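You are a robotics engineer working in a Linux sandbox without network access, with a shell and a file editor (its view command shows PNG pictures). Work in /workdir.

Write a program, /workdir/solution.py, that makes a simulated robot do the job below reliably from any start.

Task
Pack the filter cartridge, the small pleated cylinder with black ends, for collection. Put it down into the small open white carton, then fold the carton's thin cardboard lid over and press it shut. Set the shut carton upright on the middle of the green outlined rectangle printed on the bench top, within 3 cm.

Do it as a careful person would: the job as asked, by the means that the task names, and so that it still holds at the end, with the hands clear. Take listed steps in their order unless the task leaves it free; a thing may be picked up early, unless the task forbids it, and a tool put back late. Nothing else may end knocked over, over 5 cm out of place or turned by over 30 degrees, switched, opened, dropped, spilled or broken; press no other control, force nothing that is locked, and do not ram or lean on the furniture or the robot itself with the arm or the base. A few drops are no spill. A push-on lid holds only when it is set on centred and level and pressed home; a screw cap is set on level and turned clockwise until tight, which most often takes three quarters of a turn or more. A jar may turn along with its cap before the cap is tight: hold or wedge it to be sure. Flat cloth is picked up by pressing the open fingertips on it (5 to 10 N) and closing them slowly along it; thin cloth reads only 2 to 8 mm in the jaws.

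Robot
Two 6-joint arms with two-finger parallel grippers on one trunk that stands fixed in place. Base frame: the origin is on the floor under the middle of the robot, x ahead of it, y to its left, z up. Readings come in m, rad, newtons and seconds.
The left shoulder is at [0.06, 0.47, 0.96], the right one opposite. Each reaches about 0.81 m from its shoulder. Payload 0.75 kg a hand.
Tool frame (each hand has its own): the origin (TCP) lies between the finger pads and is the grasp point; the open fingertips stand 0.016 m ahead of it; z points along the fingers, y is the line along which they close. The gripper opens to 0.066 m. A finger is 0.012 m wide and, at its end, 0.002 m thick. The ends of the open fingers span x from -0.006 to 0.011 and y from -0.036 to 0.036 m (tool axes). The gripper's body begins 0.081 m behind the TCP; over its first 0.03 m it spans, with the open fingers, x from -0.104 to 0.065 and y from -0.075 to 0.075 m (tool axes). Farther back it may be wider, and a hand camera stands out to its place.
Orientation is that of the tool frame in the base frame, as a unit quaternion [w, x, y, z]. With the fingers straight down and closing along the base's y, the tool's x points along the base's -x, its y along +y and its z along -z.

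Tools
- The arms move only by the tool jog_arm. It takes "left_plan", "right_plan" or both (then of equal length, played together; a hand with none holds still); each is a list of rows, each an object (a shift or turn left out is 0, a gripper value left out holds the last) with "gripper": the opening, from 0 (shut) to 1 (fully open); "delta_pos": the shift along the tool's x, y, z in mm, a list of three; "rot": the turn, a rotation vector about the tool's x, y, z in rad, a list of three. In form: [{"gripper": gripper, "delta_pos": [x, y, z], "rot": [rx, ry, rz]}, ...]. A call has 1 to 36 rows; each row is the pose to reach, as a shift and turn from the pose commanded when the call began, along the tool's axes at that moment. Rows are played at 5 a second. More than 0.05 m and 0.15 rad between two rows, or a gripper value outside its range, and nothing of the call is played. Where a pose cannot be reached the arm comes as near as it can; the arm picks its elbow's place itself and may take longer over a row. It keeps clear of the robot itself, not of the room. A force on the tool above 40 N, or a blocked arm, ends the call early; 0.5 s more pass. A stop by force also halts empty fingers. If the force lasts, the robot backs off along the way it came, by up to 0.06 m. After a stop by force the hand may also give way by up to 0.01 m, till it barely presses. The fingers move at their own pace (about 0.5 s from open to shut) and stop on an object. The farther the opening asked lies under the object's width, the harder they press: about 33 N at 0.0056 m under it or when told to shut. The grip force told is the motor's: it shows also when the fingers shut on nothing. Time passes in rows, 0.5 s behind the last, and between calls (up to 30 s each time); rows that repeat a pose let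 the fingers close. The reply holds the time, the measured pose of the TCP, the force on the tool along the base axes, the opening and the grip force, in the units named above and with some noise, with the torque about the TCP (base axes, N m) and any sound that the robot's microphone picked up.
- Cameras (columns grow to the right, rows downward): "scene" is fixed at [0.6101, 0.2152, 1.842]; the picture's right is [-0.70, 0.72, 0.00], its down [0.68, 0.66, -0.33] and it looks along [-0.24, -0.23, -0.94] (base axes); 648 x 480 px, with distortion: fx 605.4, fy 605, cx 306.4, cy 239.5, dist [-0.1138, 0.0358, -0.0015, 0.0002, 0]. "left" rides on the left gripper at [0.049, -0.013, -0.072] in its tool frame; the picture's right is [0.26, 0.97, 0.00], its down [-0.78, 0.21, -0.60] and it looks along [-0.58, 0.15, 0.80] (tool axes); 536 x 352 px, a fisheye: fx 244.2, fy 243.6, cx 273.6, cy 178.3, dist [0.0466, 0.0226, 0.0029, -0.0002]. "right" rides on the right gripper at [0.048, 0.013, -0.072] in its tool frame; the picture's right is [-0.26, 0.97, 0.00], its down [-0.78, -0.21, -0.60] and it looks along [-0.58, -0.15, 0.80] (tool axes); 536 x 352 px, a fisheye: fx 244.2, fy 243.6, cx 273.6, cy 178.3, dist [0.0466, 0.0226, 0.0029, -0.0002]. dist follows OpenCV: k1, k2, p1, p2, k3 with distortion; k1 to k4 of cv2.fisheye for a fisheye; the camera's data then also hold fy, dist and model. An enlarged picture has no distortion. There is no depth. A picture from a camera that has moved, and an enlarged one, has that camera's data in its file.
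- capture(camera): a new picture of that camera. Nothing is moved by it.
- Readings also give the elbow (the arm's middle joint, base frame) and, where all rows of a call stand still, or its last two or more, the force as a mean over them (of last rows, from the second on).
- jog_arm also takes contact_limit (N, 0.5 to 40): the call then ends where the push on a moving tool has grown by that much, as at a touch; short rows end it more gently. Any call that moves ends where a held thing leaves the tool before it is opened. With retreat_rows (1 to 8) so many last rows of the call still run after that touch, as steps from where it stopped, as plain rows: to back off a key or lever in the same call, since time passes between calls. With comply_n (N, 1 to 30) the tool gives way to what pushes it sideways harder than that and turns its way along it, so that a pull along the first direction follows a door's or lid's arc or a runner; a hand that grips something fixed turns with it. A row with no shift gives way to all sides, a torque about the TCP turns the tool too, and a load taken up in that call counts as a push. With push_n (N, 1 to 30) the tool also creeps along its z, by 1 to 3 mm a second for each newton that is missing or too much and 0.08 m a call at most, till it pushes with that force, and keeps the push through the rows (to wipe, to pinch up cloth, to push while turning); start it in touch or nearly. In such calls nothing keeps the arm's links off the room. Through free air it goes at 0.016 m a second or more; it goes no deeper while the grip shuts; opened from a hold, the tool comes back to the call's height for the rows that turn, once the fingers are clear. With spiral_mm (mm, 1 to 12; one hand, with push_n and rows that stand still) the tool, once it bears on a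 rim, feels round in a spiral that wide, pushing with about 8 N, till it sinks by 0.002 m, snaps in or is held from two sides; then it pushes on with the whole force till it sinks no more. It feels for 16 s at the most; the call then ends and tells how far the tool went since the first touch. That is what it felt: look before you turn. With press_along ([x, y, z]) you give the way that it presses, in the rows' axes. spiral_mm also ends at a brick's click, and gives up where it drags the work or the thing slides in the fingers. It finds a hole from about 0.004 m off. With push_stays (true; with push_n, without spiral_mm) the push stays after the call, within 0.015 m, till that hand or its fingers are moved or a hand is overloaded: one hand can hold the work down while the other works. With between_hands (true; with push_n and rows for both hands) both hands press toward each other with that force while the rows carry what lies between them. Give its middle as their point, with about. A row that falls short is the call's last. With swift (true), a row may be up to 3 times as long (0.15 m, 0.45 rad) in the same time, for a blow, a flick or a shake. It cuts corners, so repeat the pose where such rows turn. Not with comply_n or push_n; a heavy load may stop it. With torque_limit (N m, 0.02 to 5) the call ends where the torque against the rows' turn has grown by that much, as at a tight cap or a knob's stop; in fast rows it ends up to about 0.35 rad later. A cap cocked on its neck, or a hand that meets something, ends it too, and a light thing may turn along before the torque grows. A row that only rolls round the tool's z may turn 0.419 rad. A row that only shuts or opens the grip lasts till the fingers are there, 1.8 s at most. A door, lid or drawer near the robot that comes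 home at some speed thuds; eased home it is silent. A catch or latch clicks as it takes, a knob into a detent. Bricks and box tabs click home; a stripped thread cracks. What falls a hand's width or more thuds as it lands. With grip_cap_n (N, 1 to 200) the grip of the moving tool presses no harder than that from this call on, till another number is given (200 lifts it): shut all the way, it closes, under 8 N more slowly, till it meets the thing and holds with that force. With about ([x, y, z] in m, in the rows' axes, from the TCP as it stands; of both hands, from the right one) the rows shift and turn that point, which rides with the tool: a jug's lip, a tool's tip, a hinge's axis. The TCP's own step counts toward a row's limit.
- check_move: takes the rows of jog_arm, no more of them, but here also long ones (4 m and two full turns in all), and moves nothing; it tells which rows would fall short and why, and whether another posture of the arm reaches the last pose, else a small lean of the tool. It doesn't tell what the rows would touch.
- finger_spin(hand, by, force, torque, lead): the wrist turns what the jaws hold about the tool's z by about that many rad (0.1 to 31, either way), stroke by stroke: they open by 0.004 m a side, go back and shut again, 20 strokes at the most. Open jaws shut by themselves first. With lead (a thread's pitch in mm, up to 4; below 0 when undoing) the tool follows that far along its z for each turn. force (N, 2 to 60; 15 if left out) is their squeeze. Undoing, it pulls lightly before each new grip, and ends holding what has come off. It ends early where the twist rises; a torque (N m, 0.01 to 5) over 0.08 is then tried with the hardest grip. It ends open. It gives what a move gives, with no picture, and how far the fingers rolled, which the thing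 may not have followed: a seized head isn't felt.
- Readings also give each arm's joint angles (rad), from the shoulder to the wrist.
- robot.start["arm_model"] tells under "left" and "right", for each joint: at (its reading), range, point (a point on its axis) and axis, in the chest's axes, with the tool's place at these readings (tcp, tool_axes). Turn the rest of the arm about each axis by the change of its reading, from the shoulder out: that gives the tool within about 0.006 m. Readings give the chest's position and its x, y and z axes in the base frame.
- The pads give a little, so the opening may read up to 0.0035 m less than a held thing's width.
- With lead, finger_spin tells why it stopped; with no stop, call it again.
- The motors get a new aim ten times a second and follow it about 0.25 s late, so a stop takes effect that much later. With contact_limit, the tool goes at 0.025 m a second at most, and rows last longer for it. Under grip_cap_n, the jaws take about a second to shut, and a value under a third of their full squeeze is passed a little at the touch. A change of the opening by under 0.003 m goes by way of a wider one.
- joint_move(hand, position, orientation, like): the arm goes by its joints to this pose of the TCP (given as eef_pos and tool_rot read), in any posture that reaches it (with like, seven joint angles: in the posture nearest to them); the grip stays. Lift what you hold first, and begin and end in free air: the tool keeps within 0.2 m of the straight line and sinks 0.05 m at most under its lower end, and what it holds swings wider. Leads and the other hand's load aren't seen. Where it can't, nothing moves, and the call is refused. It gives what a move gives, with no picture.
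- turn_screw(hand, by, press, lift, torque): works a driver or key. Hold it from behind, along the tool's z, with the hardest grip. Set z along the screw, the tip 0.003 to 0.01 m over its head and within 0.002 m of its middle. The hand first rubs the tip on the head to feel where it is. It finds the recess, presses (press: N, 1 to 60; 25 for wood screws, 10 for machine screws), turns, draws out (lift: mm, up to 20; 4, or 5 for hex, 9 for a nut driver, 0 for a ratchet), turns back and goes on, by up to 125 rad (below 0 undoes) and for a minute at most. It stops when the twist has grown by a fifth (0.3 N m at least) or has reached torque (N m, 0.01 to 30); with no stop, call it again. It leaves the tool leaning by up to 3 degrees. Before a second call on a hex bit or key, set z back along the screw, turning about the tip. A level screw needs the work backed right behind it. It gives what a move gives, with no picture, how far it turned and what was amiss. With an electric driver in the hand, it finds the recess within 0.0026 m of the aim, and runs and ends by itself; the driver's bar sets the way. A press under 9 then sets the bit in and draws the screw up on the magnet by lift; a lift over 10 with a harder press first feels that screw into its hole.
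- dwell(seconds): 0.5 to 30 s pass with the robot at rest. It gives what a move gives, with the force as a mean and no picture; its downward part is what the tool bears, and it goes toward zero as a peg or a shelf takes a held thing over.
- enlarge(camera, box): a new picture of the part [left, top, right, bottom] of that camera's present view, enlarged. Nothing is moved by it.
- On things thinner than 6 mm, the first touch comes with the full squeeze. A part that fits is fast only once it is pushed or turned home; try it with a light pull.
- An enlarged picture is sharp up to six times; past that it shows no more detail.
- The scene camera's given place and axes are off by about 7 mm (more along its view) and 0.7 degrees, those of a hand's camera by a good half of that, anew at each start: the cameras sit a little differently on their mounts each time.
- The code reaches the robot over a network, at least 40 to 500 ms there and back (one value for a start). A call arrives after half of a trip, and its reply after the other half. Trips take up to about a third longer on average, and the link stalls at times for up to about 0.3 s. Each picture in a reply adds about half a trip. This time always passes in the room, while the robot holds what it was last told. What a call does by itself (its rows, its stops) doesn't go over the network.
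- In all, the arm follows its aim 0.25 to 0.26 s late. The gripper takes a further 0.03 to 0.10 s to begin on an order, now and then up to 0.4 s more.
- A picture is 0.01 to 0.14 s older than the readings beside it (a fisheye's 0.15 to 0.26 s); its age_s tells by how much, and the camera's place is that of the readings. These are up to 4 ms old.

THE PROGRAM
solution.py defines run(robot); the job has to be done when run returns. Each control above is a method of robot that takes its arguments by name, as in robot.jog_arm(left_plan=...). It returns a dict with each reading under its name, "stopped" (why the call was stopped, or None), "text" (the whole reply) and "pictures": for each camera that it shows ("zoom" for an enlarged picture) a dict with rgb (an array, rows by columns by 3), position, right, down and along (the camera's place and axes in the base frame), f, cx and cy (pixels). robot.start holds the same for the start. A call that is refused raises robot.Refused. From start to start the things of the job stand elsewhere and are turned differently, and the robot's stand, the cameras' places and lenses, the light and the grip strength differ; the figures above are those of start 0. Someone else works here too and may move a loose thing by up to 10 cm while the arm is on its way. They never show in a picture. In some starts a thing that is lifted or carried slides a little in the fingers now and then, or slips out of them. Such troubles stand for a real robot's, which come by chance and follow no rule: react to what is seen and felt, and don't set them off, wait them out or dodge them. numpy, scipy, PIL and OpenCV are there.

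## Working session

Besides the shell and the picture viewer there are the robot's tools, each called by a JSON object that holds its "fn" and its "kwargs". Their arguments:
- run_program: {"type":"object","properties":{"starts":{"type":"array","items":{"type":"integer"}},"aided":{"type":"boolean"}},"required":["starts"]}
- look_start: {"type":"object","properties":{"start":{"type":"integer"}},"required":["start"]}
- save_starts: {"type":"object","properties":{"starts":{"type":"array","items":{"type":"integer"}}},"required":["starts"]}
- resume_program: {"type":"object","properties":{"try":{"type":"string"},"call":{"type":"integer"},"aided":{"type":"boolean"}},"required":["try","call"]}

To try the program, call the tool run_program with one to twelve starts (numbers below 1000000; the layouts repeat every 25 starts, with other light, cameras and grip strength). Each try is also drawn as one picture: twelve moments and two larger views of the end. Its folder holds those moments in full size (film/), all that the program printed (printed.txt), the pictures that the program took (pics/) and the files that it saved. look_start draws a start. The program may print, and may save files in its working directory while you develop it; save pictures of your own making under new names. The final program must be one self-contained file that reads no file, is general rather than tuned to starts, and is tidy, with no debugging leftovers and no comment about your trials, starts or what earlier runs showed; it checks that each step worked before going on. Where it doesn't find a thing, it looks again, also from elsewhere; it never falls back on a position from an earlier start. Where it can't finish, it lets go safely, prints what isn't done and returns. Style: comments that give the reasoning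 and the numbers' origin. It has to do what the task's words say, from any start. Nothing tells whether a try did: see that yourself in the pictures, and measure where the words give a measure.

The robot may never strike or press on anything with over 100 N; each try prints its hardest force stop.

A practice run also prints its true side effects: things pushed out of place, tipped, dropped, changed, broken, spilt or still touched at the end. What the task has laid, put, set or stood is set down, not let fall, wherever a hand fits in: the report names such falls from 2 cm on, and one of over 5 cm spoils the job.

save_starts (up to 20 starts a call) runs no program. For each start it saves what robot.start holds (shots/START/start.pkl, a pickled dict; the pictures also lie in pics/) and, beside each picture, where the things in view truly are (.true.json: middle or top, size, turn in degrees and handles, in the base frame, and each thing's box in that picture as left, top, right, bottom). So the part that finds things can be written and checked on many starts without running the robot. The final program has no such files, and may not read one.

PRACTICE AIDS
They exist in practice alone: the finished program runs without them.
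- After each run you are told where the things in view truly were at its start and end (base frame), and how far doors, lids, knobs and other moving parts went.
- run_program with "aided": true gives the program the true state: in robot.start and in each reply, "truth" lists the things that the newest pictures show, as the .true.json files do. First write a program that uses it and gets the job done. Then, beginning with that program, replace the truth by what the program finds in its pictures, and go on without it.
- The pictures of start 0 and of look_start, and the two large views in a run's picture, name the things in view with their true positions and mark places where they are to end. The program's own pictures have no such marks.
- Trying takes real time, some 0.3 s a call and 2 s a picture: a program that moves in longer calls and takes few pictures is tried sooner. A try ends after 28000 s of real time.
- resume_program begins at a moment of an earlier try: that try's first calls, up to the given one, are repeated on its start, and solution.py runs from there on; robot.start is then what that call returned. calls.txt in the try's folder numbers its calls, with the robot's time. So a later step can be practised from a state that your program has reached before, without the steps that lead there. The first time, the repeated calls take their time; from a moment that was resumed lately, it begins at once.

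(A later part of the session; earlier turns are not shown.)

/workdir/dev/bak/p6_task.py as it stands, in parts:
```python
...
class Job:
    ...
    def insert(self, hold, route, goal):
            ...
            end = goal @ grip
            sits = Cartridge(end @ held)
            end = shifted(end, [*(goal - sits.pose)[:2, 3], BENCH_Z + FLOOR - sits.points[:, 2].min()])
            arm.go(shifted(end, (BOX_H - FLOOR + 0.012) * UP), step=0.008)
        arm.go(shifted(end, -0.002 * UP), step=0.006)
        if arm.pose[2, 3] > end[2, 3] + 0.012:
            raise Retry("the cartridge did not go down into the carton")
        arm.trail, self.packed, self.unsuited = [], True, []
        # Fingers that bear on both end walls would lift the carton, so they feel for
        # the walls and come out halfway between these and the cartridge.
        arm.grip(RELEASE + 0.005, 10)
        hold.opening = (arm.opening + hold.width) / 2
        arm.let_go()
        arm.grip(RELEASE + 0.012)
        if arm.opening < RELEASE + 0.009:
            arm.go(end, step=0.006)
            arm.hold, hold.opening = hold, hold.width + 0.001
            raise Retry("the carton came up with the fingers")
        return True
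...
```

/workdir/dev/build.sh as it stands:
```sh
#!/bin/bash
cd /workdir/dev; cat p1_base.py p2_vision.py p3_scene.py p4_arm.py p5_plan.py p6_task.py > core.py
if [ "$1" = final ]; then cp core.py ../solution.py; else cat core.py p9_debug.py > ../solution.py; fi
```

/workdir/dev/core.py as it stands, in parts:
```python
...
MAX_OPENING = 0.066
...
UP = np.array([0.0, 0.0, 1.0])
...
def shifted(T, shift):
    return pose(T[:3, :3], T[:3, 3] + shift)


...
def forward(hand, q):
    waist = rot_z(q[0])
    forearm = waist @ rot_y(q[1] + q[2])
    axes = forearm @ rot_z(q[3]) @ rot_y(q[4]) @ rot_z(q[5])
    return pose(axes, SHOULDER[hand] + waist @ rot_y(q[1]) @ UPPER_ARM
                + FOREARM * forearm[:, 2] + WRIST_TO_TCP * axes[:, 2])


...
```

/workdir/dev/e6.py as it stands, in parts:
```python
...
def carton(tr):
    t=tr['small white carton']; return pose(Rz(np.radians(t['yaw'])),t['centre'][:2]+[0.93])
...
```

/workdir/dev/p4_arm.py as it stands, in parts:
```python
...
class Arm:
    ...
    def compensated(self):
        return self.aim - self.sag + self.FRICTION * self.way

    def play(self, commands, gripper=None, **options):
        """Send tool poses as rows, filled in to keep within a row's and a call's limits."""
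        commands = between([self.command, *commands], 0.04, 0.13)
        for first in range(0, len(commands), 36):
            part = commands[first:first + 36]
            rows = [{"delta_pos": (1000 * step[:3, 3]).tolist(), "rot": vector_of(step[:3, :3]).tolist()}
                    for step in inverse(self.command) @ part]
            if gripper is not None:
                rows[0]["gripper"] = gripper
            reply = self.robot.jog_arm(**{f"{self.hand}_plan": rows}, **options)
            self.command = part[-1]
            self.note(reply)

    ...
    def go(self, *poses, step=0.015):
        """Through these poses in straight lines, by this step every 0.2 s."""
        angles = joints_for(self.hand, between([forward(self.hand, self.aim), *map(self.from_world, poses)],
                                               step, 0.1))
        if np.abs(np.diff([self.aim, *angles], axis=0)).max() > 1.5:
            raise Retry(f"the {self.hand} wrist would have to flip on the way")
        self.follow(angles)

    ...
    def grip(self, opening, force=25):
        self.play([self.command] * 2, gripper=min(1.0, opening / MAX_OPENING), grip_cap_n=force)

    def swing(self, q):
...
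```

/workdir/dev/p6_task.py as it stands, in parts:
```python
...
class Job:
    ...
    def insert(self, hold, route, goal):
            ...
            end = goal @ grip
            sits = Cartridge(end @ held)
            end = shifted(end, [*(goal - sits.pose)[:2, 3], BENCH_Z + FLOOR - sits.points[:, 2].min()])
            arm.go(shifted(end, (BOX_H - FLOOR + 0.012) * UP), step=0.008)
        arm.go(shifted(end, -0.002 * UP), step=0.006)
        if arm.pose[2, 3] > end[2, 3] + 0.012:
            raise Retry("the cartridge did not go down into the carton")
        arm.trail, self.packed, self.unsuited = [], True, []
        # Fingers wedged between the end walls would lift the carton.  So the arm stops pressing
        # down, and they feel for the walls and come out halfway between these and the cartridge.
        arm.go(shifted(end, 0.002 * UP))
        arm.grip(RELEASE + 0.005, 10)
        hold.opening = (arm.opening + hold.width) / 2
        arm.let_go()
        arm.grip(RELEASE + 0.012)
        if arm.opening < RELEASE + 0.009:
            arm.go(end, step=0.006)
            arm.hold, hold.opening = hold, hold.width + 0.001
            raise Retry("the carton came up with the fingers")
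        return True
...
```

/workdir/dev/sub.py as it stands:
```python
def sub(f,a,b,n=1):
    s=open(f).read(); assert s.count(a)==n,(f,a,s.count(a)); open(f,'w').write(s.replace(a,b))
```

```bash
cd /workdir/dev; python - <<'E'
from sub import sub
sub('p6_task.py','''        # Fingers wedged between the end walls would lift the carton.  So the arm stops pressing
        # down, and they feel for the walls and come out halfway between these and the cartridge.
        arm.go(shifted(end, 0.002 * UP))
        arm.grip''','''        # Fingers that bear on both end walls would lift the carton, so they feel for
        # the walls and come out halfway between these and the cartridge.
        arm.grip''')
sub('p4_arm.py','''        self.play([self.command] * 2, gripper=min(1.0, opening / MAX_OPENING), grip_cap_n=force)
''','''        """The jaws' jolt would let the joints creep on, so the command first stops leading them."""
        self.way = np.zeros(6)
        self.play([forward(self.hand, self.compensated())] * 3, min(1.0, opening / MAX_OPENING), grip_cap_n=force)
''')
sub('p4_arm.py','''rows[0]["gripper"] = gripper''','''rows[-2]["gripper"] = gripper''')
E
./build.sh; cat p2_vision.py p3_scene.py
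```

```text
# -------------------------------------------------------------------- pictures
def bench_grid(cell):
    x, y = np.meshgrid(np.arange(*WORK_X, cell), np.arange(*WORK_Y, cell), indexing="ij")
    return np.dstack([x, y, np.full(x.shape, BENCH_Z)])


class Picture:
    """A picture with its camera model.  correction moves the camera's given place."""

    def __init__(self, data, correction=np.eye(4)):
        self.rgb = data["rgb"].astype(np.float32)
        self.focal = np.array([data["f"], data.get("fy", data["f"])])
        self.centre = np.array([data["cx"], data["cy"]])
        self.model, self.dist = data.get("model"), data.get("dist")
        u, _, v = np.linalg.svd(np.array([data["right"], data["down"], data["along"]]).T)
        self.axes, self.eye = correction[:3, :3] @ u @ v, apply(correction, data["position"])
        self.size = np.array(self.rgb.shape[1::-1])
        self.blocked = np.zeros(self.rgb.shape[:2], np.uint8)
        self.edges = edge_map(self.rgb)
        # Colours are judged against the bench's, so light and colour cast drop out.
        shade = self.rgb / self.bench_colour()
        self.level = shade.mean(axis=2)
        self.tint = np.ptp(shade, axis=2) / (self.level + 0.1)

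    def bench_colour(self):
        pixels = self.project(bench_grid(0.005))
        shown = self.shows(pixels)
        colours = self.sample(self.rgb, pixels)[shown] if shown.sum() > 50 else self.rgb.reshape(-1, 3)
        grey = colours.mean(axis=1)
        return np.median(colours[grey >= np.percentile(grey, 65)], axis=0) + 1

    def project(self, points):
        p = (np.asarray(points, float) - self.eye) @ self.axes
        if self.model == "fisheye":
            off_axis = np.hypot(p[..., 0], p[..., 1]) + 1e-12
            angle = np.arctan2(off_axis, p[..., 2])
            bent = angle * np.polyval([*self.dist[::-1], 1], angle ** 2)
            flat = p[..., :2] * (bent / off_axis)[..., None]
        else:
            flat = p[..., :2] / np.maximum(p[..., 2:], 1e-3)
            if self.model == "radial":
                k1, k2, p1, p2, k3 = self.dist
                x, y = flat[..., 0], flat[..., 1]
                r2 = x * x + y * y
                gain = np.polyval([k3, k2, k1, 1], np.minimum(r2, 1.0))
                flat = np.stack([x * gain + 2 * p1 * x * y + p2 * (r2 + 2 * x * x),
                                 y * gain + 2 * p2 * x * y + p1 * (r2 + 2 * y * y)], -1)
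        return flat * self.focal + self.centre

    def sample(self, image, pixels):
        """Bilinear look-up of an (n, m, 2) array of pixels; zero outside the picture."""
        return cv2.remap(image, np.clip(pixels, -9, 9999).astype(np.float32), None, cv2.INTER_LINEAR)

    def shows(self, pixels):
        """Which pixels lie in the picture and are not left out."""
        inside = np.all((pixels > 1) & (pixels < self.size - 2), axis=-1)
        column, row = np.moveaxis(np.clip(pixels, 0, self.size - 1).astype(int), -1, 0)
        return inside & (self.blocked[row, column] == 0)

    def block(self, bodies):
        """Leave out what these convex bodies hide, and 0.002 m around it."""
        for corners in bodies:
            margin = round(0.002 / self.pixel_size(corners.mean(axis=0)))
            corners = corners[(corners - self.eye) @ self.axes[:, 2] > 0.005]
            if len(corners) >= 3:
                hull = cv2.convexHull(np.clip(self.project(corners), -9000, 9000).round().astype(np.int32))
                cv2.fillConvexPoly(self.blocked, hull, 1)
                cv2.polylines(self.blocked, [hull], True, 1, 2 * margin + 1)
        self.edges[self.blocked > 0] = 0

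    def read(self, image, points):
        """An image's values at those of the points that are in view."""
        pixels = self.project(points)
        return self.sample(image, pixels[None])[0][self.shows(pixels)]

    def keep_only(self, corners):
        """Leave out all but what shows through this convex window."""
        window = np.zeros_like(self.blocked)
        cv2.fillConvexPoly(window, cv2.convexHull(self.project(corners).astype(np.int32)), 1)
        self.blocked[window == 0] = 1
        self.edges[window == 0] = 0

    def pixel_size(self, point):
        return np.linalg.norm(np.asarray(point) - self.eye) / self.focal[0]


class View:
    """What one camera shows at present: the whole picture, and enlargements on request."""

    def __init__(self, robot, camera, correction=np.eye(4)):
        self.robot, self.camera, self.correction, self.ignored = robot, camera, correction, []
        self.whole = Picture(robot.capture(camera=camera)["pictures"][camera], correction)

    def ignore(self, bodies):
        """Convex bodies, given by their corners, that are known to stand in the way."""
        self.ignored += bodies
        self.whole.block(bodies)
        return self

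    def close_up(self, points, margin):
        """Enlarged, and exposed afresh, around these points with a margin in metres."""
        pixels = self.whole.project(points)
        margin = margin / self.whole.pixel_size(points.mean(axis=0))
        low = np.clip(pixels.min(axis=0) - margin, 0, self.whole.size - 40)
        high = np.clip(pixels.max(axis=0) + margin, low + 40, self.whole.size)
        reply = self.robot.enlarge(camera=self.camera, box=[int(v) for v in (*low, *high)])
        picture = Picture(reply["pictures"]["zoom"], self.correction)
        picture.block(self.ignored)
        return picture


def edge_map(rgb):
    """Edges as doubled-angle vectors of length 0 to 1.

    White card on a white bench differs by a few grey levels only, so each edge is
    scaled by its own surroundings: a faint sharp edge counts about as much as a
    bold one, a soft shadow does not."""
    smooth = cv2.GaussianBlur(rgb, (0, 0), 0.9)
    gx = cv2.Sobel(smooth, cv2.CV_32F, 1, 0, scale=0.125)
    gy = cv2.Sobel(smooth, cv2.CV_32F, 0, 1, scale=0.125)
    xx, yy, xy = (gx * gx).mean(2), (gy * gy).mean(2), (gx * gy).mean(2)
    strength = np.sqrt(xx + yy)
    around = cv2.GaussianBlur(strength, (0, 0), 3.0)
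    peak = cv2.dilate(strength, np.ones((5, 5), np.uint8))
    grain = 1.5 * np.percentile(strength, 40) + 0.2
    weight = np.maximum(strength - 0.6 * around, 0) / (np.maximum(peak - 0.6 * around, 0) + grain)
    return np.dstack([xx - yy, 2 * xy]) * (weight / (xx + yy + 1e-6))[..., None]


# ------------------------------------------------- outlines and how they are fitted
def along_lines(lines, spacing):
    points, tangents = [], []
    for a, b in np.asarray(lines, float):
        count = max(2, int(np.linalg.norm(b - a) / spacing))
        points.append(a + np.outer((np.arange(count) + 0.5) / count, b - a))
        tangents.append(np.tile(unit(b - a), (count, 1)))
    return np.vstack(points), np.vstack(tangents)


def rectangle(x, y, z):
    corners = [(x, y, z), (-x, y, z), (-x, -y, z), (x, -y, z)]
    return [(corners[i - 1], corners[i]) for i in range(4)]


def hidden_by(boxes, points, eye):
    """Which points lie behind one of the boxes, seen from the eye."""
    hidden = np.zeros(len(points), bool)
    for frame, half in boxes:
        back = inverse(frame)
        start = apply(back, points)
        way = apply(back, eye) - start + 1e-12
        half = half - 0.0002
        t0, t1 = (-half - start) / way, (half - start) / way
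        hidden |= np.maximum(np.minimum(t0, t1).max(1), 0) < np.minimum(np.maximum(t0, t1).min(1), 1)
    return hidden


@lru_cache(maxsize=None)
def carton_outline(lid):
    """The carton's edges as a function of the eye's place in its frame; lid None: body only."""
    lines = rectangle(BOX_X, BOX_Y, BOX_H) + rectangle(BOX_X - WALL, BOX_Y - WALL, BOX_H)
    lines += rectangle(BOX_X, BOX_Y, 0)
    lines += [(corner, (*corner[:2], BOX_H)) for corner, _ in rectangle(BOX_X, BOX_Y, 0)]
    if lid is not None:
        card = [(-BOX_X, 0, 0), (-BOX_X, -LID_LEN, 0), (BOX_X, -LID_LEN, 0), (BOX_X, 0, 0)]
        tab = [(-0.04, -TAB_AT, -0.001), (-0.033, -TAB_AT, -TAB_DEEP),
               (0.033, -TAB_AT, -TAB_DEEP), (0.04, -TAB_AT, -0.001)]
        for chain in (np.add(card + card[:1], 0.001 * UP), np.add(card, -0.001 * UP), tab):
            chain = apply(lid_frame(lid), chain)
            lines += list(zip(chain[:-1], chain[1:]))
    points, tangents = along_lines(lines, 0.003)
    boxes = carton_boxes(lid)

    def outline(eye):
        seen = ~hidden_by(boxes, points, eye)
        return points[seen], tangents[seen]
    return outline


def cartridge_outline(eye):
    """The rims of both black caps and of the spigot that face the eye."""
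    outward = ring(1, 0, 40)
    around = np.cross(UP, outward)
    points, tangents = [], []
    for radius, z, faces in ((CART_R, CART_HALF, 1), (CART_R, CART_HALF - CAP, 0),
                             (CART_R, CAP - CART_HALF, 0), (CART_R, -CART_HALF, -1),
                             (SPIGOT_R, CART_HALF + SPIGOT_H, 1)):
        rim = radius * outward + z * UP
        seen = (np.sum((eye - rim) * outward, axis=1) > 0) | (faces * (eye[2] - z) > 0)
        if radius < CART_R:
            seen &= (np.arange(len(rim)) % 2 == 0) & (eye[2] > -0.3 * np.hypot(*eye[:2]))
        points.append(rim[seen])
        tangents.append(around[seen])
    spread = np.arccos(min(1.0, CART_R / np.hypot(*eye[:2])))
    if spread > 0.3:                              # the two flanks, where they show
        sides = [rot_z(bearing(eye) + s * spread)[:, 0] for s in (-1, 1)]
        flanks = [along_lines([(CART_R * s - CART_HALF * UP, CART_R * s + CART_HALF * UP) for s in sides], 0.005)]
        if eye[2] > -0.1 * np.hypot(*eye[:2]):
            flanks.append(along_lines([(SPIGOT_R * s + CART_HALF * UP, SPIGOT_R * s + (CART_HALF + SPIGOT_H) * UP)
                                       for s in sides], 0.002))
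        points += [flank[0] for flank in flanks]
        tangents += [flank[1] for flank in flanks]
    return np.vstack(points), np.vstack(tangents)


def mark_border(inset):
    return rectangle(*(np.array(MARK_SIZE) / 2 - inset), 0)


def mark_outline(eye):
    return along_lines(mark_border(0) + mark_border(MARK_LINE), 0.006)


def fingers_outline(eye):
    """The wide-open fingers as their camera sees them: three edges of the tip, three of the window."""
    lines = np.array([[(-0.0004, 0.0328, TIP), (-0.0147, 0.0367, -0.024)],
                      [(-0.0004, 0.0328, TIP), (0.009, 0.0328, TIP)],
                      [(0.009, 0.0359, TIP), (0.013, 0.0443, -0.004)],
                      [(0.0029, 0.0349, -0.0018), (-0.0159, 0.0398, -0.0557)],
                      [(0.0029, 0.0349, -0.0018), (0.0119, 0.0387, -0.0443)],
                      [(-0.0159, 0.0398, -0.0557), (0.0196, 0.0405, -0.0555)]])
    return along_lines([*lines, *(lines * [1, -1, 1])], 0.002)


def place_outline(picture, outline, T):
    """An outline's points in the base frame, their pixels, normals and weights."""
    points, tangents = outline(apply(inverse(T), picture.eye))
    points, tangents = apply(T, points), tangents @ T[:3, :3].T
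    pixels = picture.project(points)
    along = unit(picture.project(points + 1e-4 * tangents) - pixels)
    # An edge seen end-on is short in the picture and counts for less.
    weights = np.linalg.norm(np.cross(unit(points - picture.eye), tangents), axis=1)
    return points, pixels, along[:, ::-1] * [1, -1], weights


def response(picture, edges, pixels, normals):
    """How strongly an edge with these (n) normals shows at these (n, m) pixels."""
    found = picture.sample(edges, pixels)
    x, y = normals[:, :1], normals[:, 1:]
    return found[..., 0] * (x * x - y * y) + found[..., 1] * 2 * x * y


def match(picture, outline, T):
    """The share of the outline that lies on edges, 0 to 1."""
    _, pixels, normals, weights = place_outline(picture, outline, T)
    if not len(pixels):
        return 0.0
    taps = pixels[:, None] + normals[:, None] * np.array([-0.8, 0, 0.8])[:, None]
    found = response(picture, picture.edges, taps, normals).max(1)
    shown = weights * picture.shows(pixels)
    # Too little in view is no match: at least half of the outline is counted.
    return float(found @ shown / max(shown.sum(), 0.5 * weights.sum(), 1e-6))


def refine(picture, outline, T, shift_sd, turn_sd, expected=None):
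    """Pull an outline onto the edges within 0.003 m, ever more narrowly.

    shift_sd and turn_sd tell how far it may stray from the expected pose, along the base axes."""
    start = T if expected is None else expected
    prior = 1 / np.concatenate([np.broadcast_to(shift_sd, 3), np.broadcast_to(turn_sd, 3)]) ** 2
    taps = np.linspace(-2.5, 2.5, 21)
    for width in np.geomspace(max(1.5, 0.003 / picture.pixel_size(T[:3, 3])), 1.0, 9):
        points, pixels, normals, weights = place_outline(picture, outline, T)
        if len(points) < 6:
            break
        across = pixels[:, None] + normals[:, None] * (width * taps)[:, None]
        pull = np.maximum(response(picture, picture.edges, across, normals), 0) ** 2 * np.exp(-taps ** 2 / 2)
        offset = width * (pull @ taps) / (pull.sum(1) + 1e-6)
        weights = weights * np.sqrt(pull.max(1)) * picture.shows(pixels) / (4 * width ** 2)
        slope = np.stack([np.sum((picture.project(points + 1e-5 * axis) - pixels) * normals, 1)
                          for axis in np.eye(3)], 1) / 1e-5
        jacobian = np.c_[slope, np.cross(points - T[:3, 3], slope)]
        strayed = np.r_[T[:3, 3] - start[:3, 3], vector_of(T[:3, :3] @ start[:3, :3].T)]
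        step = np.linalg.solve(jacobian.T * weights @ jacobian + np.diag(prior),
                               1.3 * jacobian.T @ (weights * offset) - prior * strayed)
        T = pose(rot_of(step[3:]) @ T[:3, :3], T[:3, 3] + step[:3])
    return T


def search(picture, outline, T, span, turns, count=8, step=0.003):
    """The best few distinct poses on a grid of shifts (+-span) and turns around T."""
    axes = [np.arange(-int(s / step), int(s / step) + 1) * step for s in span]
    shifts = np.stack(np.meshgrid(*axes), -1).reshape(-1, 3)
    edges = cv2.GaussianBlur(picture.edges, (0, 0), max(0.7, 0.45 * step / picture.pixel_size(T[:3, 3])))
    scores, turned = [], [pose(rot_of(turn) @ T[:3, :3], T[:3, 3]) for turn in turns]
    for U in turned:
        points, _, normals, weights = place_outline(picture, outline, U)
        every = slice(0, None, 1 + len(points) // 130)
        pixels = picture.project(points[every, None] + shifts)
        scores.append(weights[every] @ response(picture, edges, pixels, normals[every])
                      / (weights[every].sum() + 1e-6))
    scores, found = np.array(scores), []
    for _ in range(count):
        turn, shift = np.unravel_index(scores.argmax(), scores.shape)
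        found.append(shifted(turned[turn], shifts[shift]))
        scores[:, np.linalg.norm(shifts - shifts[shift], axis=1) < 1.6 * step] = -1
    return found


def best_fit(picture, outline, guesses, shift_sd, turn_sd, expected=None):
    """Refine each guess; the best as (match, pose).  Far from an expected pose it has to match better."""
< truncated lines 302-304 >
...))
    fits = [refine(picture, outline, T, shift_sd, turn_sd, expected) for T in guesses]
    return max(((match(picture, outline, T), T) for T in fits), key=merit)


# -------------------------------------------------------------- finding things
# How far a fit may stray in the scene camera: a thing stands level on the bench.
ON_BENCH = ((0.01, 0.01, 0.003), (0.005, 0.005, 0.1))
CELL = 0.0025                                   # of the views from straight above


def turns_about_z(degrees):
    return [angle * UP for angle in rad(degrees)]


def share(flags):
    return float(np.mean(flags)) if len(flags) else 0.0


class Carton:
    name, least_match, turns = "carton", 0.42, (-5, 0, 5)
    body = np.array([(-BOX_X, -BOX_Y, 0), (BOX_X, BOX_Y, BOX_H)])

    def __init__(self, T, lid):
        self.pose, self.lid, self.outline = T, lid, carton_outline(lid)
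        parts = [apply(T @ frame, box_points(-half, half, 0.008)) for frame, half in carton_boxes(lid)]
        self.points = np.vstack(parts[1:])
        self.convex_parts = [np.vstack(parts[:5]), *parts[5:]]

    def distance(self, points):
        """From the body to points in its own frame."""
        return box_distance(points, *self.body)

    def contains(self, point):
        return self.distance(apply(inverse(self.pose), point)) < 0.005


class Cartridge:
    name, least_match, turns = "cartridge", 0.4, (0,)
    body = np.array([(-CART_R, -CART_R, -CART_HALF), (CART_R, CART_R, CART_HALF + SPIGOT_H)])

    def __init__(self, T):
        self.pose, self.outline, self.standing = T, cartridge_outline, lean(T) < 0.7
        rims = [ring(CART_R, z) for z in np.linspace(-CART_HALF, CART_HALF, 5)]
        self.points = apply(T, np.vstack(rims + [ring(SPIGOT_R, CART_HALF + SPIGOT_H, 6)]))
        self.convex_parts = [self.points]

    def distance(self, points):
        return np.maximum(box_distance(points, *self.body), np.linalg.norm(points[..., :2], axis=-1) - CART_R)


class Mark:
    name, least_match, turns = "rectangle", 0.35, (-5, 0, 5)

    def __init__(self, T):
        self.pose, self.outline, self.points = T, mark_outline, mark_corners(T)


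def mouth_points(T):
    """A lattice over the opening of a carton, just within its rim."""
    return apply(T, box_points((-0.041, -0.026, BOX_H), (0.041, 0.026, BOX_H), 0.004))


def looks_like_carton(picture, T):
    """0 to 1: colourless, and mostly not black, though the inside is in deep shade."""
    points = mouth_points(T)
    pale = (picture.read(picture.tint, points) < 0.22) & (picture.read(picture.level, points) > 0.2)
    return min(1.0, share(pale) / 0.6)


def carton_proof(picture, carton):
    """0 to 1.  Corners of the bench, the print and the trays match two sides well, so the other two count."""
    def side(number, eye):
        points, tangents = carton.outline(eye)
        chosen = np.round(np.arctan2(points[:, 1] / BOX_Y, points[:, 0] / BOX_X) / (np.pi / 2)) % 4 == number
        return points[chosen], tangents[chosen]
    scores = sorted(match(picture, partial(side, number), carton.pose) for number in range(4))
    return np.mean(scores[:2]) * looks_like_carton(picture, carton.pose)


def looks_like_cartridge(picture, T):
    """0 to 1: black caps, much lighter pleats between them, and bench on most sides."""
    def darkest(points):
        """Levels at these points or, as a cap is thin, up to 0.002 m off along the axis."""
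        pixels = picture.project(apply(T, points + np.outer([-0.002, 0, 0.002], UP)[:, None]))
        colourless = picture.shows(pixels) & (picture.sample(picture.tint, pixels) < 0.3)
        return np.where(colourless, picture.sample(picture.level, pixels), 1).min(axis=0)

    def blackness(points):
        return share(np.clip((0.7 - darkest(points)) / 0.2, 0, 1))

    eye = apply(inverse(T), picture.eye)
    slant, near = abs(unit(eye)[2]), np.sign(eye[2]) * UP
    facing = ring(CART_R, 0, 32)
    facing = facing[unit(facing) @ unit(eye * [1, 1, 0]) > 0.6]
    band = (CART_HALF - CAP / 2) * near
    score = blackness(ring(0.7 * CART_R, 0) + CART_HALF * near if slant > 0.35 else facing + band)
    if slant < 0.65:                              # else the flank is too foreshortened to judge
        contrast = share(picture.read(picture.level, apply(T, facing))) / (share(darkest(facing - band)) + 0.02)
        score *= min(1.0, blackness(facing - band) / 0.5) * np.clip((contrast - 1.1) / 0.3, 0, 1)
    around = T[:3, 3] + ring(0.042, 0)
    bench = share((picture.read(picture.level, around) > 0.55) & (picture.read(picture.tint, around) < 0.22))
    return score * np.clip((bench - 0.2) / 0.3, 0, 1)


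def sweep(picture, outline, looks_right, T, turns):
    """Likely poses for a thing, posed like T, all over the bench; the best first."""
    tile, fits = 0.04, []
    for x in np.arange(WORK_X[0] + tile, WORK_X[1], 2 * tile):
        for y in np.arange(WORK_Y[0] + tile, WORK_Y[1], 2 * tile):
            middle = pose(T[:3, :3], [x, y, T[2, 3]])
            if not picture.shows(picture.project(middle[:3, 3] + ring(tile, 0, 4))).any():
                continue
            for guess in search(picture, outline, middle, (tile, tile, 0), turns, count=2, step=0.004):
                if looks_right(picture, guess) > 0.2:
                    score, fit = best_fit(picture, outline, [guess], *ON_BENCH)
                    fits.append((score * looks_right(picture, fit), fit))
    distinct = []
    for _, fit in sorted(fits, key=lambda entry: -entry[0]):
        if all(gap(fit, other)[0] > 0.03 for other in distinct):
            distinct.append(fit)
    return distinct


def evidence(picture, outline, T):
    """Like match, but summed, so that outlines of different lengths can be compared.
    A line laid at random scores about 0.2."""
    return (match(picture, outline, T) - 0.2) * place_outline(picture, outline, T)[3].sum()


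def fit_lid(picture, poses, lids, likely, leeway):
    """Of these carton poses and lid angles the pair that explains most, as a Carton.

    Seen along its edge's arc the lid looks alike at many angles; then the likely one wins."""
    def explains(option):
        return evidence(picture, carton_outline(option[1]), option[0]) * (1.1 if option[1] == likely else 1)
    options = sorted(((T, lid) for T in poses for lid in lids), key=explains)[-4:]
    return Carton(*max(((refine(picture, carton_outline(lid), T, *leeway), lid) for T, lid in options), key=explains))


def fit_carton(view, guess, likely_lid):
    """The carton near a guess, either way round and with its lid at any angle: (proof, Carton).

    The open lid looks much like a shut carton, so the search reaches a lid's length."""
    for _ in range(2):
        picture = view.close_up(guess[:3, 3] + ring(0.11, BOX_H), 0.03)
        turns, poses = turns_about_z([-10, -5, 0, 5, 10]), []
        for outline in (carton_outline(None), carton_outline(likely_lid)):
            for T in search(picture, outline, guess, (0.07, 0.07, 0), turns, count=4, step=0.002):
                T = refine(picture, outline, T, *ON_BENCH)
                poses += [T, T @ pose(rot_z(np.pi), 0)]
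        seen = fit_lid(picture, poses, range(0, 151, 5), likely_lid, ON_BENCH)
        proof, found = carton_proof(picture, seen), carton_at(seen.pose[:2, 3], bearing(seen.pose[:3, 0]))
        if proof < 0.3 or gap(found, guess)[0] < 0.04:
            break
        guess = found                             # the lid may have been out of the enlargement
    return proof, Carton(found, seen.lid)


def fit_cartridge(picture, middle, span, floor, plausible):
    """The cartridge, standing or lying, near a point: (match, Cartridge).

    plausible(T), 0 to 1, weeds out the many fits that the pleats' own edges allow."""
    guesses = search(picture, cartridge_outline, standing_at(middle, floor), (span, span, 0), [0 * UP],
                     count=4, step=0.002)
    for turns in np.arange(0, 180, 7.5).reshape(8, 3):
        guesses += search(picture, cartridge_outline, lying_at(middle, 0, floor), (span, span, 0),
                          turns_about_z(turns), count=4, step=0.002)
    fits = [refine(picture, cartridge_outline, T, *ON_BENCH) for T in guesses if plausible(T) > 0.1]
    if not fits:
        return 0.0, Cartridge(guesses[0])
    score, T = max(((match(picture, cartridge_outline, T) * plausible(T), T) for T in fits), key=lambda fit: fit[0])
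    if lean(T) < 0.7:
        return score, Cartridge(standing_at(T[:2, 3], floor))
    # Only the spigot tells one end from the other.
    T = max((T, T @ pose(rot_x(np.pi), 0)), key=partial(evidence, picture, cartridge_outline))
    return match(picture, cartridge_outline, T) * plausible(T), Cartridge(lying_at(T[:2, 3], bearing(T[:3, 2]), floor))


def best_of(fits, sure, least, doubt):
    """The first fit that is sure, else the best one if it will do, else None.  doubt(pose) counts against it."""
    best = (least, None)
    for score, thing in fits:
        best = max(best, (score - doubt(thing.pose), thing), key=lambda entry: entry[0])
        if best[0] > sure:
            break
    return best[1]


def find_carton(view, expected, likely_lid, doubt):
    """True fits score 0.45 and more; others up to 0.34."""
    def fits():
        if expected is not None:
            yield fit_carton(view, expected, likely_lid)
        for lid, turns in ((likely_lid, 360), (None, 180)):
            guesses = sweep(view.whole, carton_outline(lid), looks_like_carton, carton_at((0, 0), 0),
                            turns_about_z(np.arange(0, turns, 9)))
            for guess in sorted(guesses[:12], key=lambda T: -carton_proof(view.whole, Carton(T, lid)))[:3]:
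                yield fit_carton(view, guess, likely_lid)
    return best_of(fits(), 0.44, 0.36, doubt)


def find_inside(view, carton):
    """The cartridge in the open carton, by the edges that show through its mouth.

    True fits score 0.5 and more; the corners of an empty carton up to 0.4."""
    def within_walls(T):
        return carton.distance(apply(inverse(carton.pose), Cartridge(T).points)).max() < 0.003
    picture = view.close_up(mouth_points(carton.pose), 0.01)
    picture.keep_only(mouth_points(carton.pose))
    score, cartridge = fit_cartridge(picture, carton.pose[:2, 3], 0.026, BENCH_Z + FLOOR, within_walls)
    return cartridge if score > 0.45 else None


def find_cartridge(view, carton, expected, doubt):
    """The cartridge on the bench.  True fits score 0.5 and more; others up to 0.35."""
    def fit(guess):
        picture = view.close_up(guess[:3, 3] + ring(0.03, 0), 0.03)
        reach = np.linalg.norm(guess[:3, 3] - picture.eye)
        picture.block(part for part in carton.convex_parts if np.linalg.norm(part.mean(axis=0) - picture.eye) < reach)
        return fit_cartridge(picture, guess[:2, 3], 0.016, BENCH_Z, partial(looks_like_cartridge, picture))

    def fits():
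        if expected is not None:
            yield fit(expected)
        for T, turns in ((standing_at((0, 0)), [0]), (lying_at((0, 0), 0), np.arange(0, 180, 15))):
            for guess in sweep(view.whole, cartridge_outline, looks_like_cartridge, T, turns_about_z(turns))[:3]:
                if not carton.contains(guess[:3, 3]):
                    yield fit(guess)
    return best_of(fits(), 0.5, 0.42, doubt)


def find_mark(picture):
    """The green rectangle's pose, or None: thin green lines with bench on both sides."""
    red, green, blue = np.moveaxis(picture.rgb, 2, 0)
    greenness = cv2.GaussianBlur((2 * green - red - blue) / (red + green + blue + 30), (0, 0), 0.7)
    grid = bench_grid(CELL)
    pixels = picture.project(grid)
    lines = cv2.morphologyEx(picture.sample(greenness, pixels), cv2.MORPH_TOPHAT, np.ones((5, 5)))
    lines = cv2.GaussianBlur(np.minimum(lines / 0.03, 1), (0, 0), 1.0)
    pale = (picture.sample(picture.tint, pixels) < 0.2) & (picture.sample(picture.level, pixels) > 0.5)
    pale = cv2.blur(pale.astype(np.float32), (55, 55))
    border = along_lines(mark_border(MARK_LINE / 2), CELL)[0]
    found = []
    for yaw in rad(np.arange(0, 180, 2)):
        rows, columns = np.round(border @ rot_z(yaw).T / CELL + 60).astype(int).T[:2]
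        stencil = np.zeros((121, 121), np.float32)
        np.add.at(stencil, (rows, columns), 1 / len(border))
        scores = pale * cv2.filter2D(lines, -1, stencil, borderType=cv2.BORDER_CONSTANT)
        found.append((scores.max(), pose(rot_z(yaw), grid.reshape(-1, 3)[scores.argmax()])))
    guess = max(found, key=lambda entry: entry[0])[1]
    # Its height is left free: its size in the picture tells how far off the camera truly is.
    score, mark = best_fit(picture, mark_outline, [guess], 0.015, ON_BENCH[1])
    return mark if score > 0.4 else None


def mark_corners(mark):
    return apply(mark, [corner for corner, _ in mark_border(0)])


def from_edge(points, mark):
    """How far points lie within the bench.  The rectangle is printed 0.02 m from the
    bench's near and right edges, so its own borders are taken as these."""
    return np.min(points[..., :2] - mark_corners(mark)[:, :2].min(axis=0), axis=-1)


class Bench:
    """A map of the bench top: how far each spot is from its edge and from other things."""

    def __init__(self, picture, mark, things):
        grid = bench_grid(CELL)
        pixels = picture.project(grid)
        level, tint = picture.sample(picture.level, pixels), picture.sample(picture.tint, pixels)
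        # Bare bench is bench-coloured and smooth; the shadows on it are soft.
        rough = cv2.morphologyEx(cv2.GaussianBlur(level, (0, 0), 0.7), cv2.MORPH_GRADIENT, np.ones((3, 3)))
        taken = (level < 0.45) | (tint > 0.2) | (rough > 0.065)
        # The print is flat, and carton and cartridge are known in 3D: none goes on the map.
        known = np.zeros(picture.level.shape, np.float32)
        for corners in (mark_corners(mark), *(thing.points for thing in things)):
            cv2.fillConvexPoly(known, cv2.convexHull(picture.project(corners).astype(np.int32)), 1)
        known = cv2.dilate(picture.sample(known, pixels), np.ones((13, 13))) > 0
        self.to_edge = from_edge(grid, mark)
        taken = (np.where(known, tint > 0.5, taken) & (self.to_edge > 0)).astype(np.uint8)
        taken = cv2.morphologyEx(taken, cv2.MORPH_CLOSE, np.ones((5, 5)))
        taken = cv2.morphologyEx(taken, cv2.MORPH_OPEN, np.ones((9, 9)))
        self.to_things = CELL * cv2.distanceTransform(1 - taken, cv2.DIST_L2, 5)

    @staticmethod
    def at(table, points):
        cells = np.round((points[..., :2] - [WORK_X[0], WORK_Y[0]]) / CELL).astype(int)
        rows, columns = np.moveaxis(np.clip(cells, 0, np.subtract(table.shape, 1)), -1, 0)
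        return table[rows, columns]

    def spots(self, room):
        """Places for a thing that needs this much room around its middle."""
        grid = bench_grid(0.02).reshape(-1, 3)
        return grid[(self.at(self.to_edge, grid) > room - 0.02) & (self.at(self.to_things, grid) > room)]
```

{"fn": "run_program", "kwargs": {"starts": [149,153,160,166,173,175]}}

```text
start 149: the program ran to its end; ended at 215 s after 118 calls; force stops 0; side effects: none; picture: runs/028_start149/film.png
truly, at the start (base frame, m): filter cartridge middle [0.341, 0.195, 0.955], turned -159.0 degrees; small white carton top [0.351, -0.015, 0.934], turned -175.0 degrees; small white carton lid middle [0.355, -0.065, 1.016], turned to 130.0 degrees (shut 0.0, open 150.0); small white carton middle [0.351, -0.015, 0.96], turned -175.0 degrees; green pick-up mark top [0.415, -0.115, 0.93], turned -90.0 degrees; pass tray middle [0.597, 0.14, 0.955], turned -90.0 degrees; round dummy cheese middle [0.607, 0.185, 0.954], turned -90.0 degrees; reject tray middle [0.597, -0.1, 0.955], turned -90.0 degrees; undersized dummy cheese middle [0.597, -0.06, 0.947], turned -90.0 degrees; top right drawer middle [0.479, 0.055, 0.798], slid to 0.0 (shut 0.0, open 0.38); ash grey dummy cheese middle [0.567, 0.315, 0.947], turned -90.0 degrees
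truly, at the end (base frame, m): small white carton top [0.417, -0.117, 0.934], turned 91.0 degrees; small white carton lid middle [0.418, -0.117, 0.992], turned to -0.0 degrees (shut 0.0, open 150.0); small white carton middle [0.417, -0.117, 0.96], turned 91.0 degrees; green pick-up mark top [0.415, -0.115, 0.93], turned -90.0 degrees; round dummy cheese middle [0.582, 0.59, 0.963], turned -90.0 degrees; ash grey dummy cheese middle [0.567, 0.315, 0.947], turned -90.0 degrees; wire rack middle [0.632, 0.52, 0.936], turned -89.0 degrees; tall white dummy cheese middle [0.557, 0.74, 0.959], turned -90.0 degrees; round dummy cheese middle [0.682, 0.585, 0.962], turned -60.0 degrees
truly, parts that move: small white carton lid turns from 0 (shut) to 150 (open) degrees: 130 at the start, -0 to 130.1 on the way, -0 at the end; top right drawer slides from 0 (shut) to 380 (open) mm: 0 at the start, 0 to 0 on the way, 0 at the end; second right drawer slides from 0 (shut) to 380 (open) mm: 0 at the start, 0 to 0 on the way, 0 at the end
Moving the carton with the left hand.
Putting the cartridge in with the left hand.
Folding the lid over.
Setting the carton on the rectangle.
Done: the shut carton stands 3 mm from the rectangle's middle.

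start 153: the program ran to its end; ended at 192 s after 124 calls; force stops 0; side effects: none; picture: runs/028_start153/film.png
truly, at the start (base frame, m): filter cartridge middle [0.552, 0.32, 0.955], turned -120.0 degrees; small white carton top [0.517, 0.084, 0.934], turned 60.0 degrees; small white carton lid middle [0.473, 0.109, 1.016], turned to 130.0 degrees (shut 0.0, open 150.0); small white carton middle [0.517, 0.084, 0.96], turned 60.0 degrees; green pick-up mark top [0.415, -0.015, 0.93], turned -90.0 degrees; top right drawer middle [0.479, 0.155, 0.798], slid to 0.0 (shut 0.0, open 0.38); pass tray middle [0.685, 0.24, 0.955], turned -90.0 degrees; round dummy cheese middle [0.695, 0.285, 0.954], turned -90.0 degrees
truly, at the end (base frame, m): small white carton top [0.419, -0.011, 0.934], turned 89.0 degrees; small white carton lid middle [0.42, -0.011, 0.992], turned to -0.0 degrees (shut 0.0, open 150.0); small white carton middle [0.419, -0.011, 0.96], turned 89.0 degrees; green pick-up mark top [0.415, -0.015, 0.93], turned -90.0 degrees; ash grey dummy cheese middle [0.655, 0.415, 0.947], turned -90.0 degrees
truly, parts that move: small white carton lid turns from 0 (shut) to 150 (open) degrees: 130 at the start, -0 to 130.1 on the way, -0 at the end; top right drawer slides from 0 (shut) to 380 (open) mm: 0 at the start, 0 to 0 on the way, 0 at the end; second right drawer slides from 0 (shut) to 380 (open) mm: 0 at the start, 0 to 0 on the way, 0 at the end; gauge power key slides from 0 (shut) to 2 (open) mm: -0 at the start, -0 to -0 on the way, -0 at the end
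Moving the carton with the right hand.
Putting the cartridge in with the left hand.
Folding the lid over.
Setting the carton on the rectangle.
Done: the shut carton stands 5 mm from the rectangle's middle.

start 160: the program ran to its end; ended at 274 s after 185 calls; force stops 0; side effects: none; picture: runs/028_start160/film.png
truly, at the start (base frame, m): filter cartridge middle [0.454, 0.163, 0.955], turned -58.0 degrees; small white carton top [0.449, -0.057, 0.934], turned 62.0 degrees; small white carton lid middle [0.404, -0.034, 1.016], turned to 130.0 degrees (shut 0.0, open 150.0); small white carton middle [0.449, -0.057, 0.96], turned 62.0 degrees; green pick-up mark top [0.515, -0.215, 0.93], turned -90.0 degrees
truly, at the end (base frame, m): small white carton top [0.518, -0.22, 0.934], turned 57.0 degrees; small white carton lid middle [0.52, -0.221, 0.992], turned to -0.0 degrees (shut 0.0, open 150.0); small white carton middle [0.518, -0.22, 0.96], turned 57.0 degrees; green pick-up mark top [0.515, -0.215, 0.93], turned -90.0 degrees
truly, parts that move: small white carton lid turns from 0 (shut) to 150 (open) degrees: 130 at the start, -0 to 130.1 on the way, -0 at the end; top right drawer slides from 0 (shut) to 380 (open) mm: 0 at the start, 0 to 0 on the way, 0 at the end; second right drawer slides from 0 (shut) to 380 (open) mm: 0 at the start, 0 to 0 on the way, 0 at the end
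Moving the carton with the right hand.
Moving the cartridge with the left hand.
Moving the carton with the right hand.
Putting the cartridge in with the left hand.
Folding the lid over.
Setting the carton on the rectangle.
Done: the shut carton stands 8 mm from the rectangle's middle.

start 166: the program ran to its end; ended at 250 s after 142 calls; force stops 0; side effects: none; picture: runs/028_start166/film.png
truly, at the start (base frame, m): filter cartridge middle [0.397, 0.133, 0.955], turned 79.0 degrees; small white carton top [0.466, 0.034, 0.934], turned -171.0 degrees; small white carton lid middle [0.474, -0.016, 1.016], turned to 130.0 degrees (shut 0.0, open 150.0); small white carton middle [0.466, 0.034, 0.96], turned -171.0 degrees; green pick-up mark top [0.415, -0.115, 0.93], turned -90.0 degrees; reject tray middle [0.603, -0.1, 0.955], turned -90.0 degrees; undersized dummy cheese middle [0.603, -0.06, 0.947], turned -90.0 degrees; pass tray middle [0.603, 0.14, 0.955], turned -90.0 degrees; round dummy cheese middle [0.613, 0.185, 0.954], turned -90.0 degrees; ash grey dummy cheese middle [0.573, 0.315, 0.947], turned -90.0 degrees; top right drawer middle [0.479, 0.055, 0.798], slid to 0.0 (shut 0.0, open 0.38)
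truly, at the end (base frame, m): small white carton top [0.416, -0.116, 0.934], turned 76.0 degrees; small white carton lid middle [0.418, -0.117, 0.992], turned to -0.0 degrees (shut 0.0, open 150.0); small white carton middle [0.416, -0.116, 0.96], turned 76.0 degrees; green pick-up mark top [0.415, -0.115, 0.93], turned -90.0 degrees; round dummy cheese middle [0.588, 0.59, 0.963], turned -90.0 degrees; ash grey dummy cheese middle [0.573, 0.315, 0.947], turned -90.0 degrees; wire rack middle [0.638, 0.52, 0.936], turned -89.0 degrees; tall white dummy cheese middle [0.563, 0.74, 0.959], turned -90.0 degrees
truly, parts that move: small white carton lid turns from 0 (shut) to 150 (open) degrees: 130 at the start, -0 to 130.4 on the way, -0 at the end; top right drawer slides from 0 (shut) to 380 (open) mm: 0 at the start, 0 to 0 on the way, 0 at the end; second right drawer slides from 0 (shut) to 380 (open) mm: 0 at the start, 0 to 0 on the way, 0 at the end
Moving the carton with the left hand.
Putting the cartridge in with the left hand.
Moving the carton with the left hand.
Folding the lid over.
Setting the carton on the rectangle.
Done: the shut carton stands 1 mm from the rectangle's middle.

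start 173: the program ran to its end; ended at 262 s after 196 calls; force stops 0; side effects: none; picture: runs/028_start173/film.png
truly, at the start (base frame, m): filter cartridge middle [0.325, 0.148, 0.955], turned -62.0 degrees; small white carton top [0.296, 0.075, 0.934], turned -5.0 degrees; small white carton lid middle [0.3, 0.125, 1.016], turned to 130.0 degrees (shut 0.0, open 150.0); small white carton middle [0.296, 0.075, 0.96], turned -5.0 degrees; green pick-up mark top [0.365, -0.165, 0.93], turned -90.0 degrees; ash grey dummy cheese middle [0.515, 0.265, 0.947], turned -90.0 degrees; round dummy cheese middle [0.555, 0.135, 0.954], turned -90.0 degrees; pass tray middle [0.545, 0.09, 0.955], turned -90.0 degrees; flat orange dummy cheese middle [0.645, 0.25, 0.944], turned -90.0 degrees; top right drawer middle [0.429, 0.005, 0.798], slid to 0.0 (shut 0.0, open 0.38); wire rack middle [0.58, 0.47, 0.936], turned -89.0 degrees
truly, at the end (base frame, m): small white carton top [0.365, -0.165, 0.934], turned 72.0 degrees; small white carton lid middle [0.367, -0.166, 0.992], turned to -0.0 degrees (shut 0.0, open 150.0); small white carton middle [0.365, -0.165, 0.96], turned 72.0 degrees; green pick-up mark top [0.365, -0.165, 0.93], turned -90.0 degrees; wire rack middle [0.58, 0.47, 0.936], turned -89.0 degrees; ash grey dummy cheese middle [0.515, 0.265, 0.947], turned -90.0 degrees; round dummy cheese middle [0.63, 0.535, 0.962], turned -60.0 degrees
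truly, parts that move: small white carton lid turns from 0 (shut) to 150 (open) degrees: 130 at the start, -0 to 130.4 on the way, -0 at the end; top right drawer slides from 0 (shut) to 380 (open) mm: 0 at the start, 0 to 0 on the way, 0 at the end; second right drawer slides from 0 (shut) to 380 (open) mm: 0 at the start, 0 to 0 on the way, 0 at the end
Moving the carton with the left hand.
Moving the carton with the right hand.
Looking again: the right hand does not find the carton where it was.
Moving the carton with the right hand.
Moving the cartridge with the left hand.
Putting the cartridge in with the left hand.
Folding the lid over.
Setting the carton on the rectangle.
Done: the shut carton stands 1 mm from the rectangle's middle.

start 175: the program ran to its end; ended at 200 s after 138 calls; force stops 0; side effects: none; picture: runs/028_start175/film.png
truly, at the start (base frame, m): filter cartridge middle [0.499, 0.205, 0.955], turned 3.0 degrees; small white carton top [0.51, 0.08, 0.934], turned -58.0 degrees; small white carton lid middle [0.553, 0.106, 1.016], turned to 130.0 degrees (shut 0.0, open 150.0); small white carton middle [0.51, 0.08, 0.96], turned -58.0 degrees; green pick-up mark top [0.515, -0.115, 0.93], turned -90.0 degrees
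truly, at the end (base frame, m): small white carton lid middle [0.521, -0.115, 0.992], turned to -0.0 degrees (shut 0.0, open 150.0); small white carton middle [0.521, -0.114, 0.96], turned 1.0 degrees
truly, parts that move: small white carton lid turns from 0 (shut) to 150 (open) degrees: 130 at the start, -0 to 130 on the way, -0 at the end; top right drawer slides from 0 (shut) to 380 (open) mm: 0 at the start, 0 to 0 on the way, 0 at the end; second right drawer slides from 0 (shut) to 380 (open) mm: 0 at the start, 0 to 0 on the way, 0 at the end
Moving the carton with the left hand.
Putting the cartridge in with the left hand.
Moving the carton with the left hand.
Folding the lid over.
Setting the carton on the rectangle.
Done: the shut carton stands 7 mm from the rectangle's middle.
```

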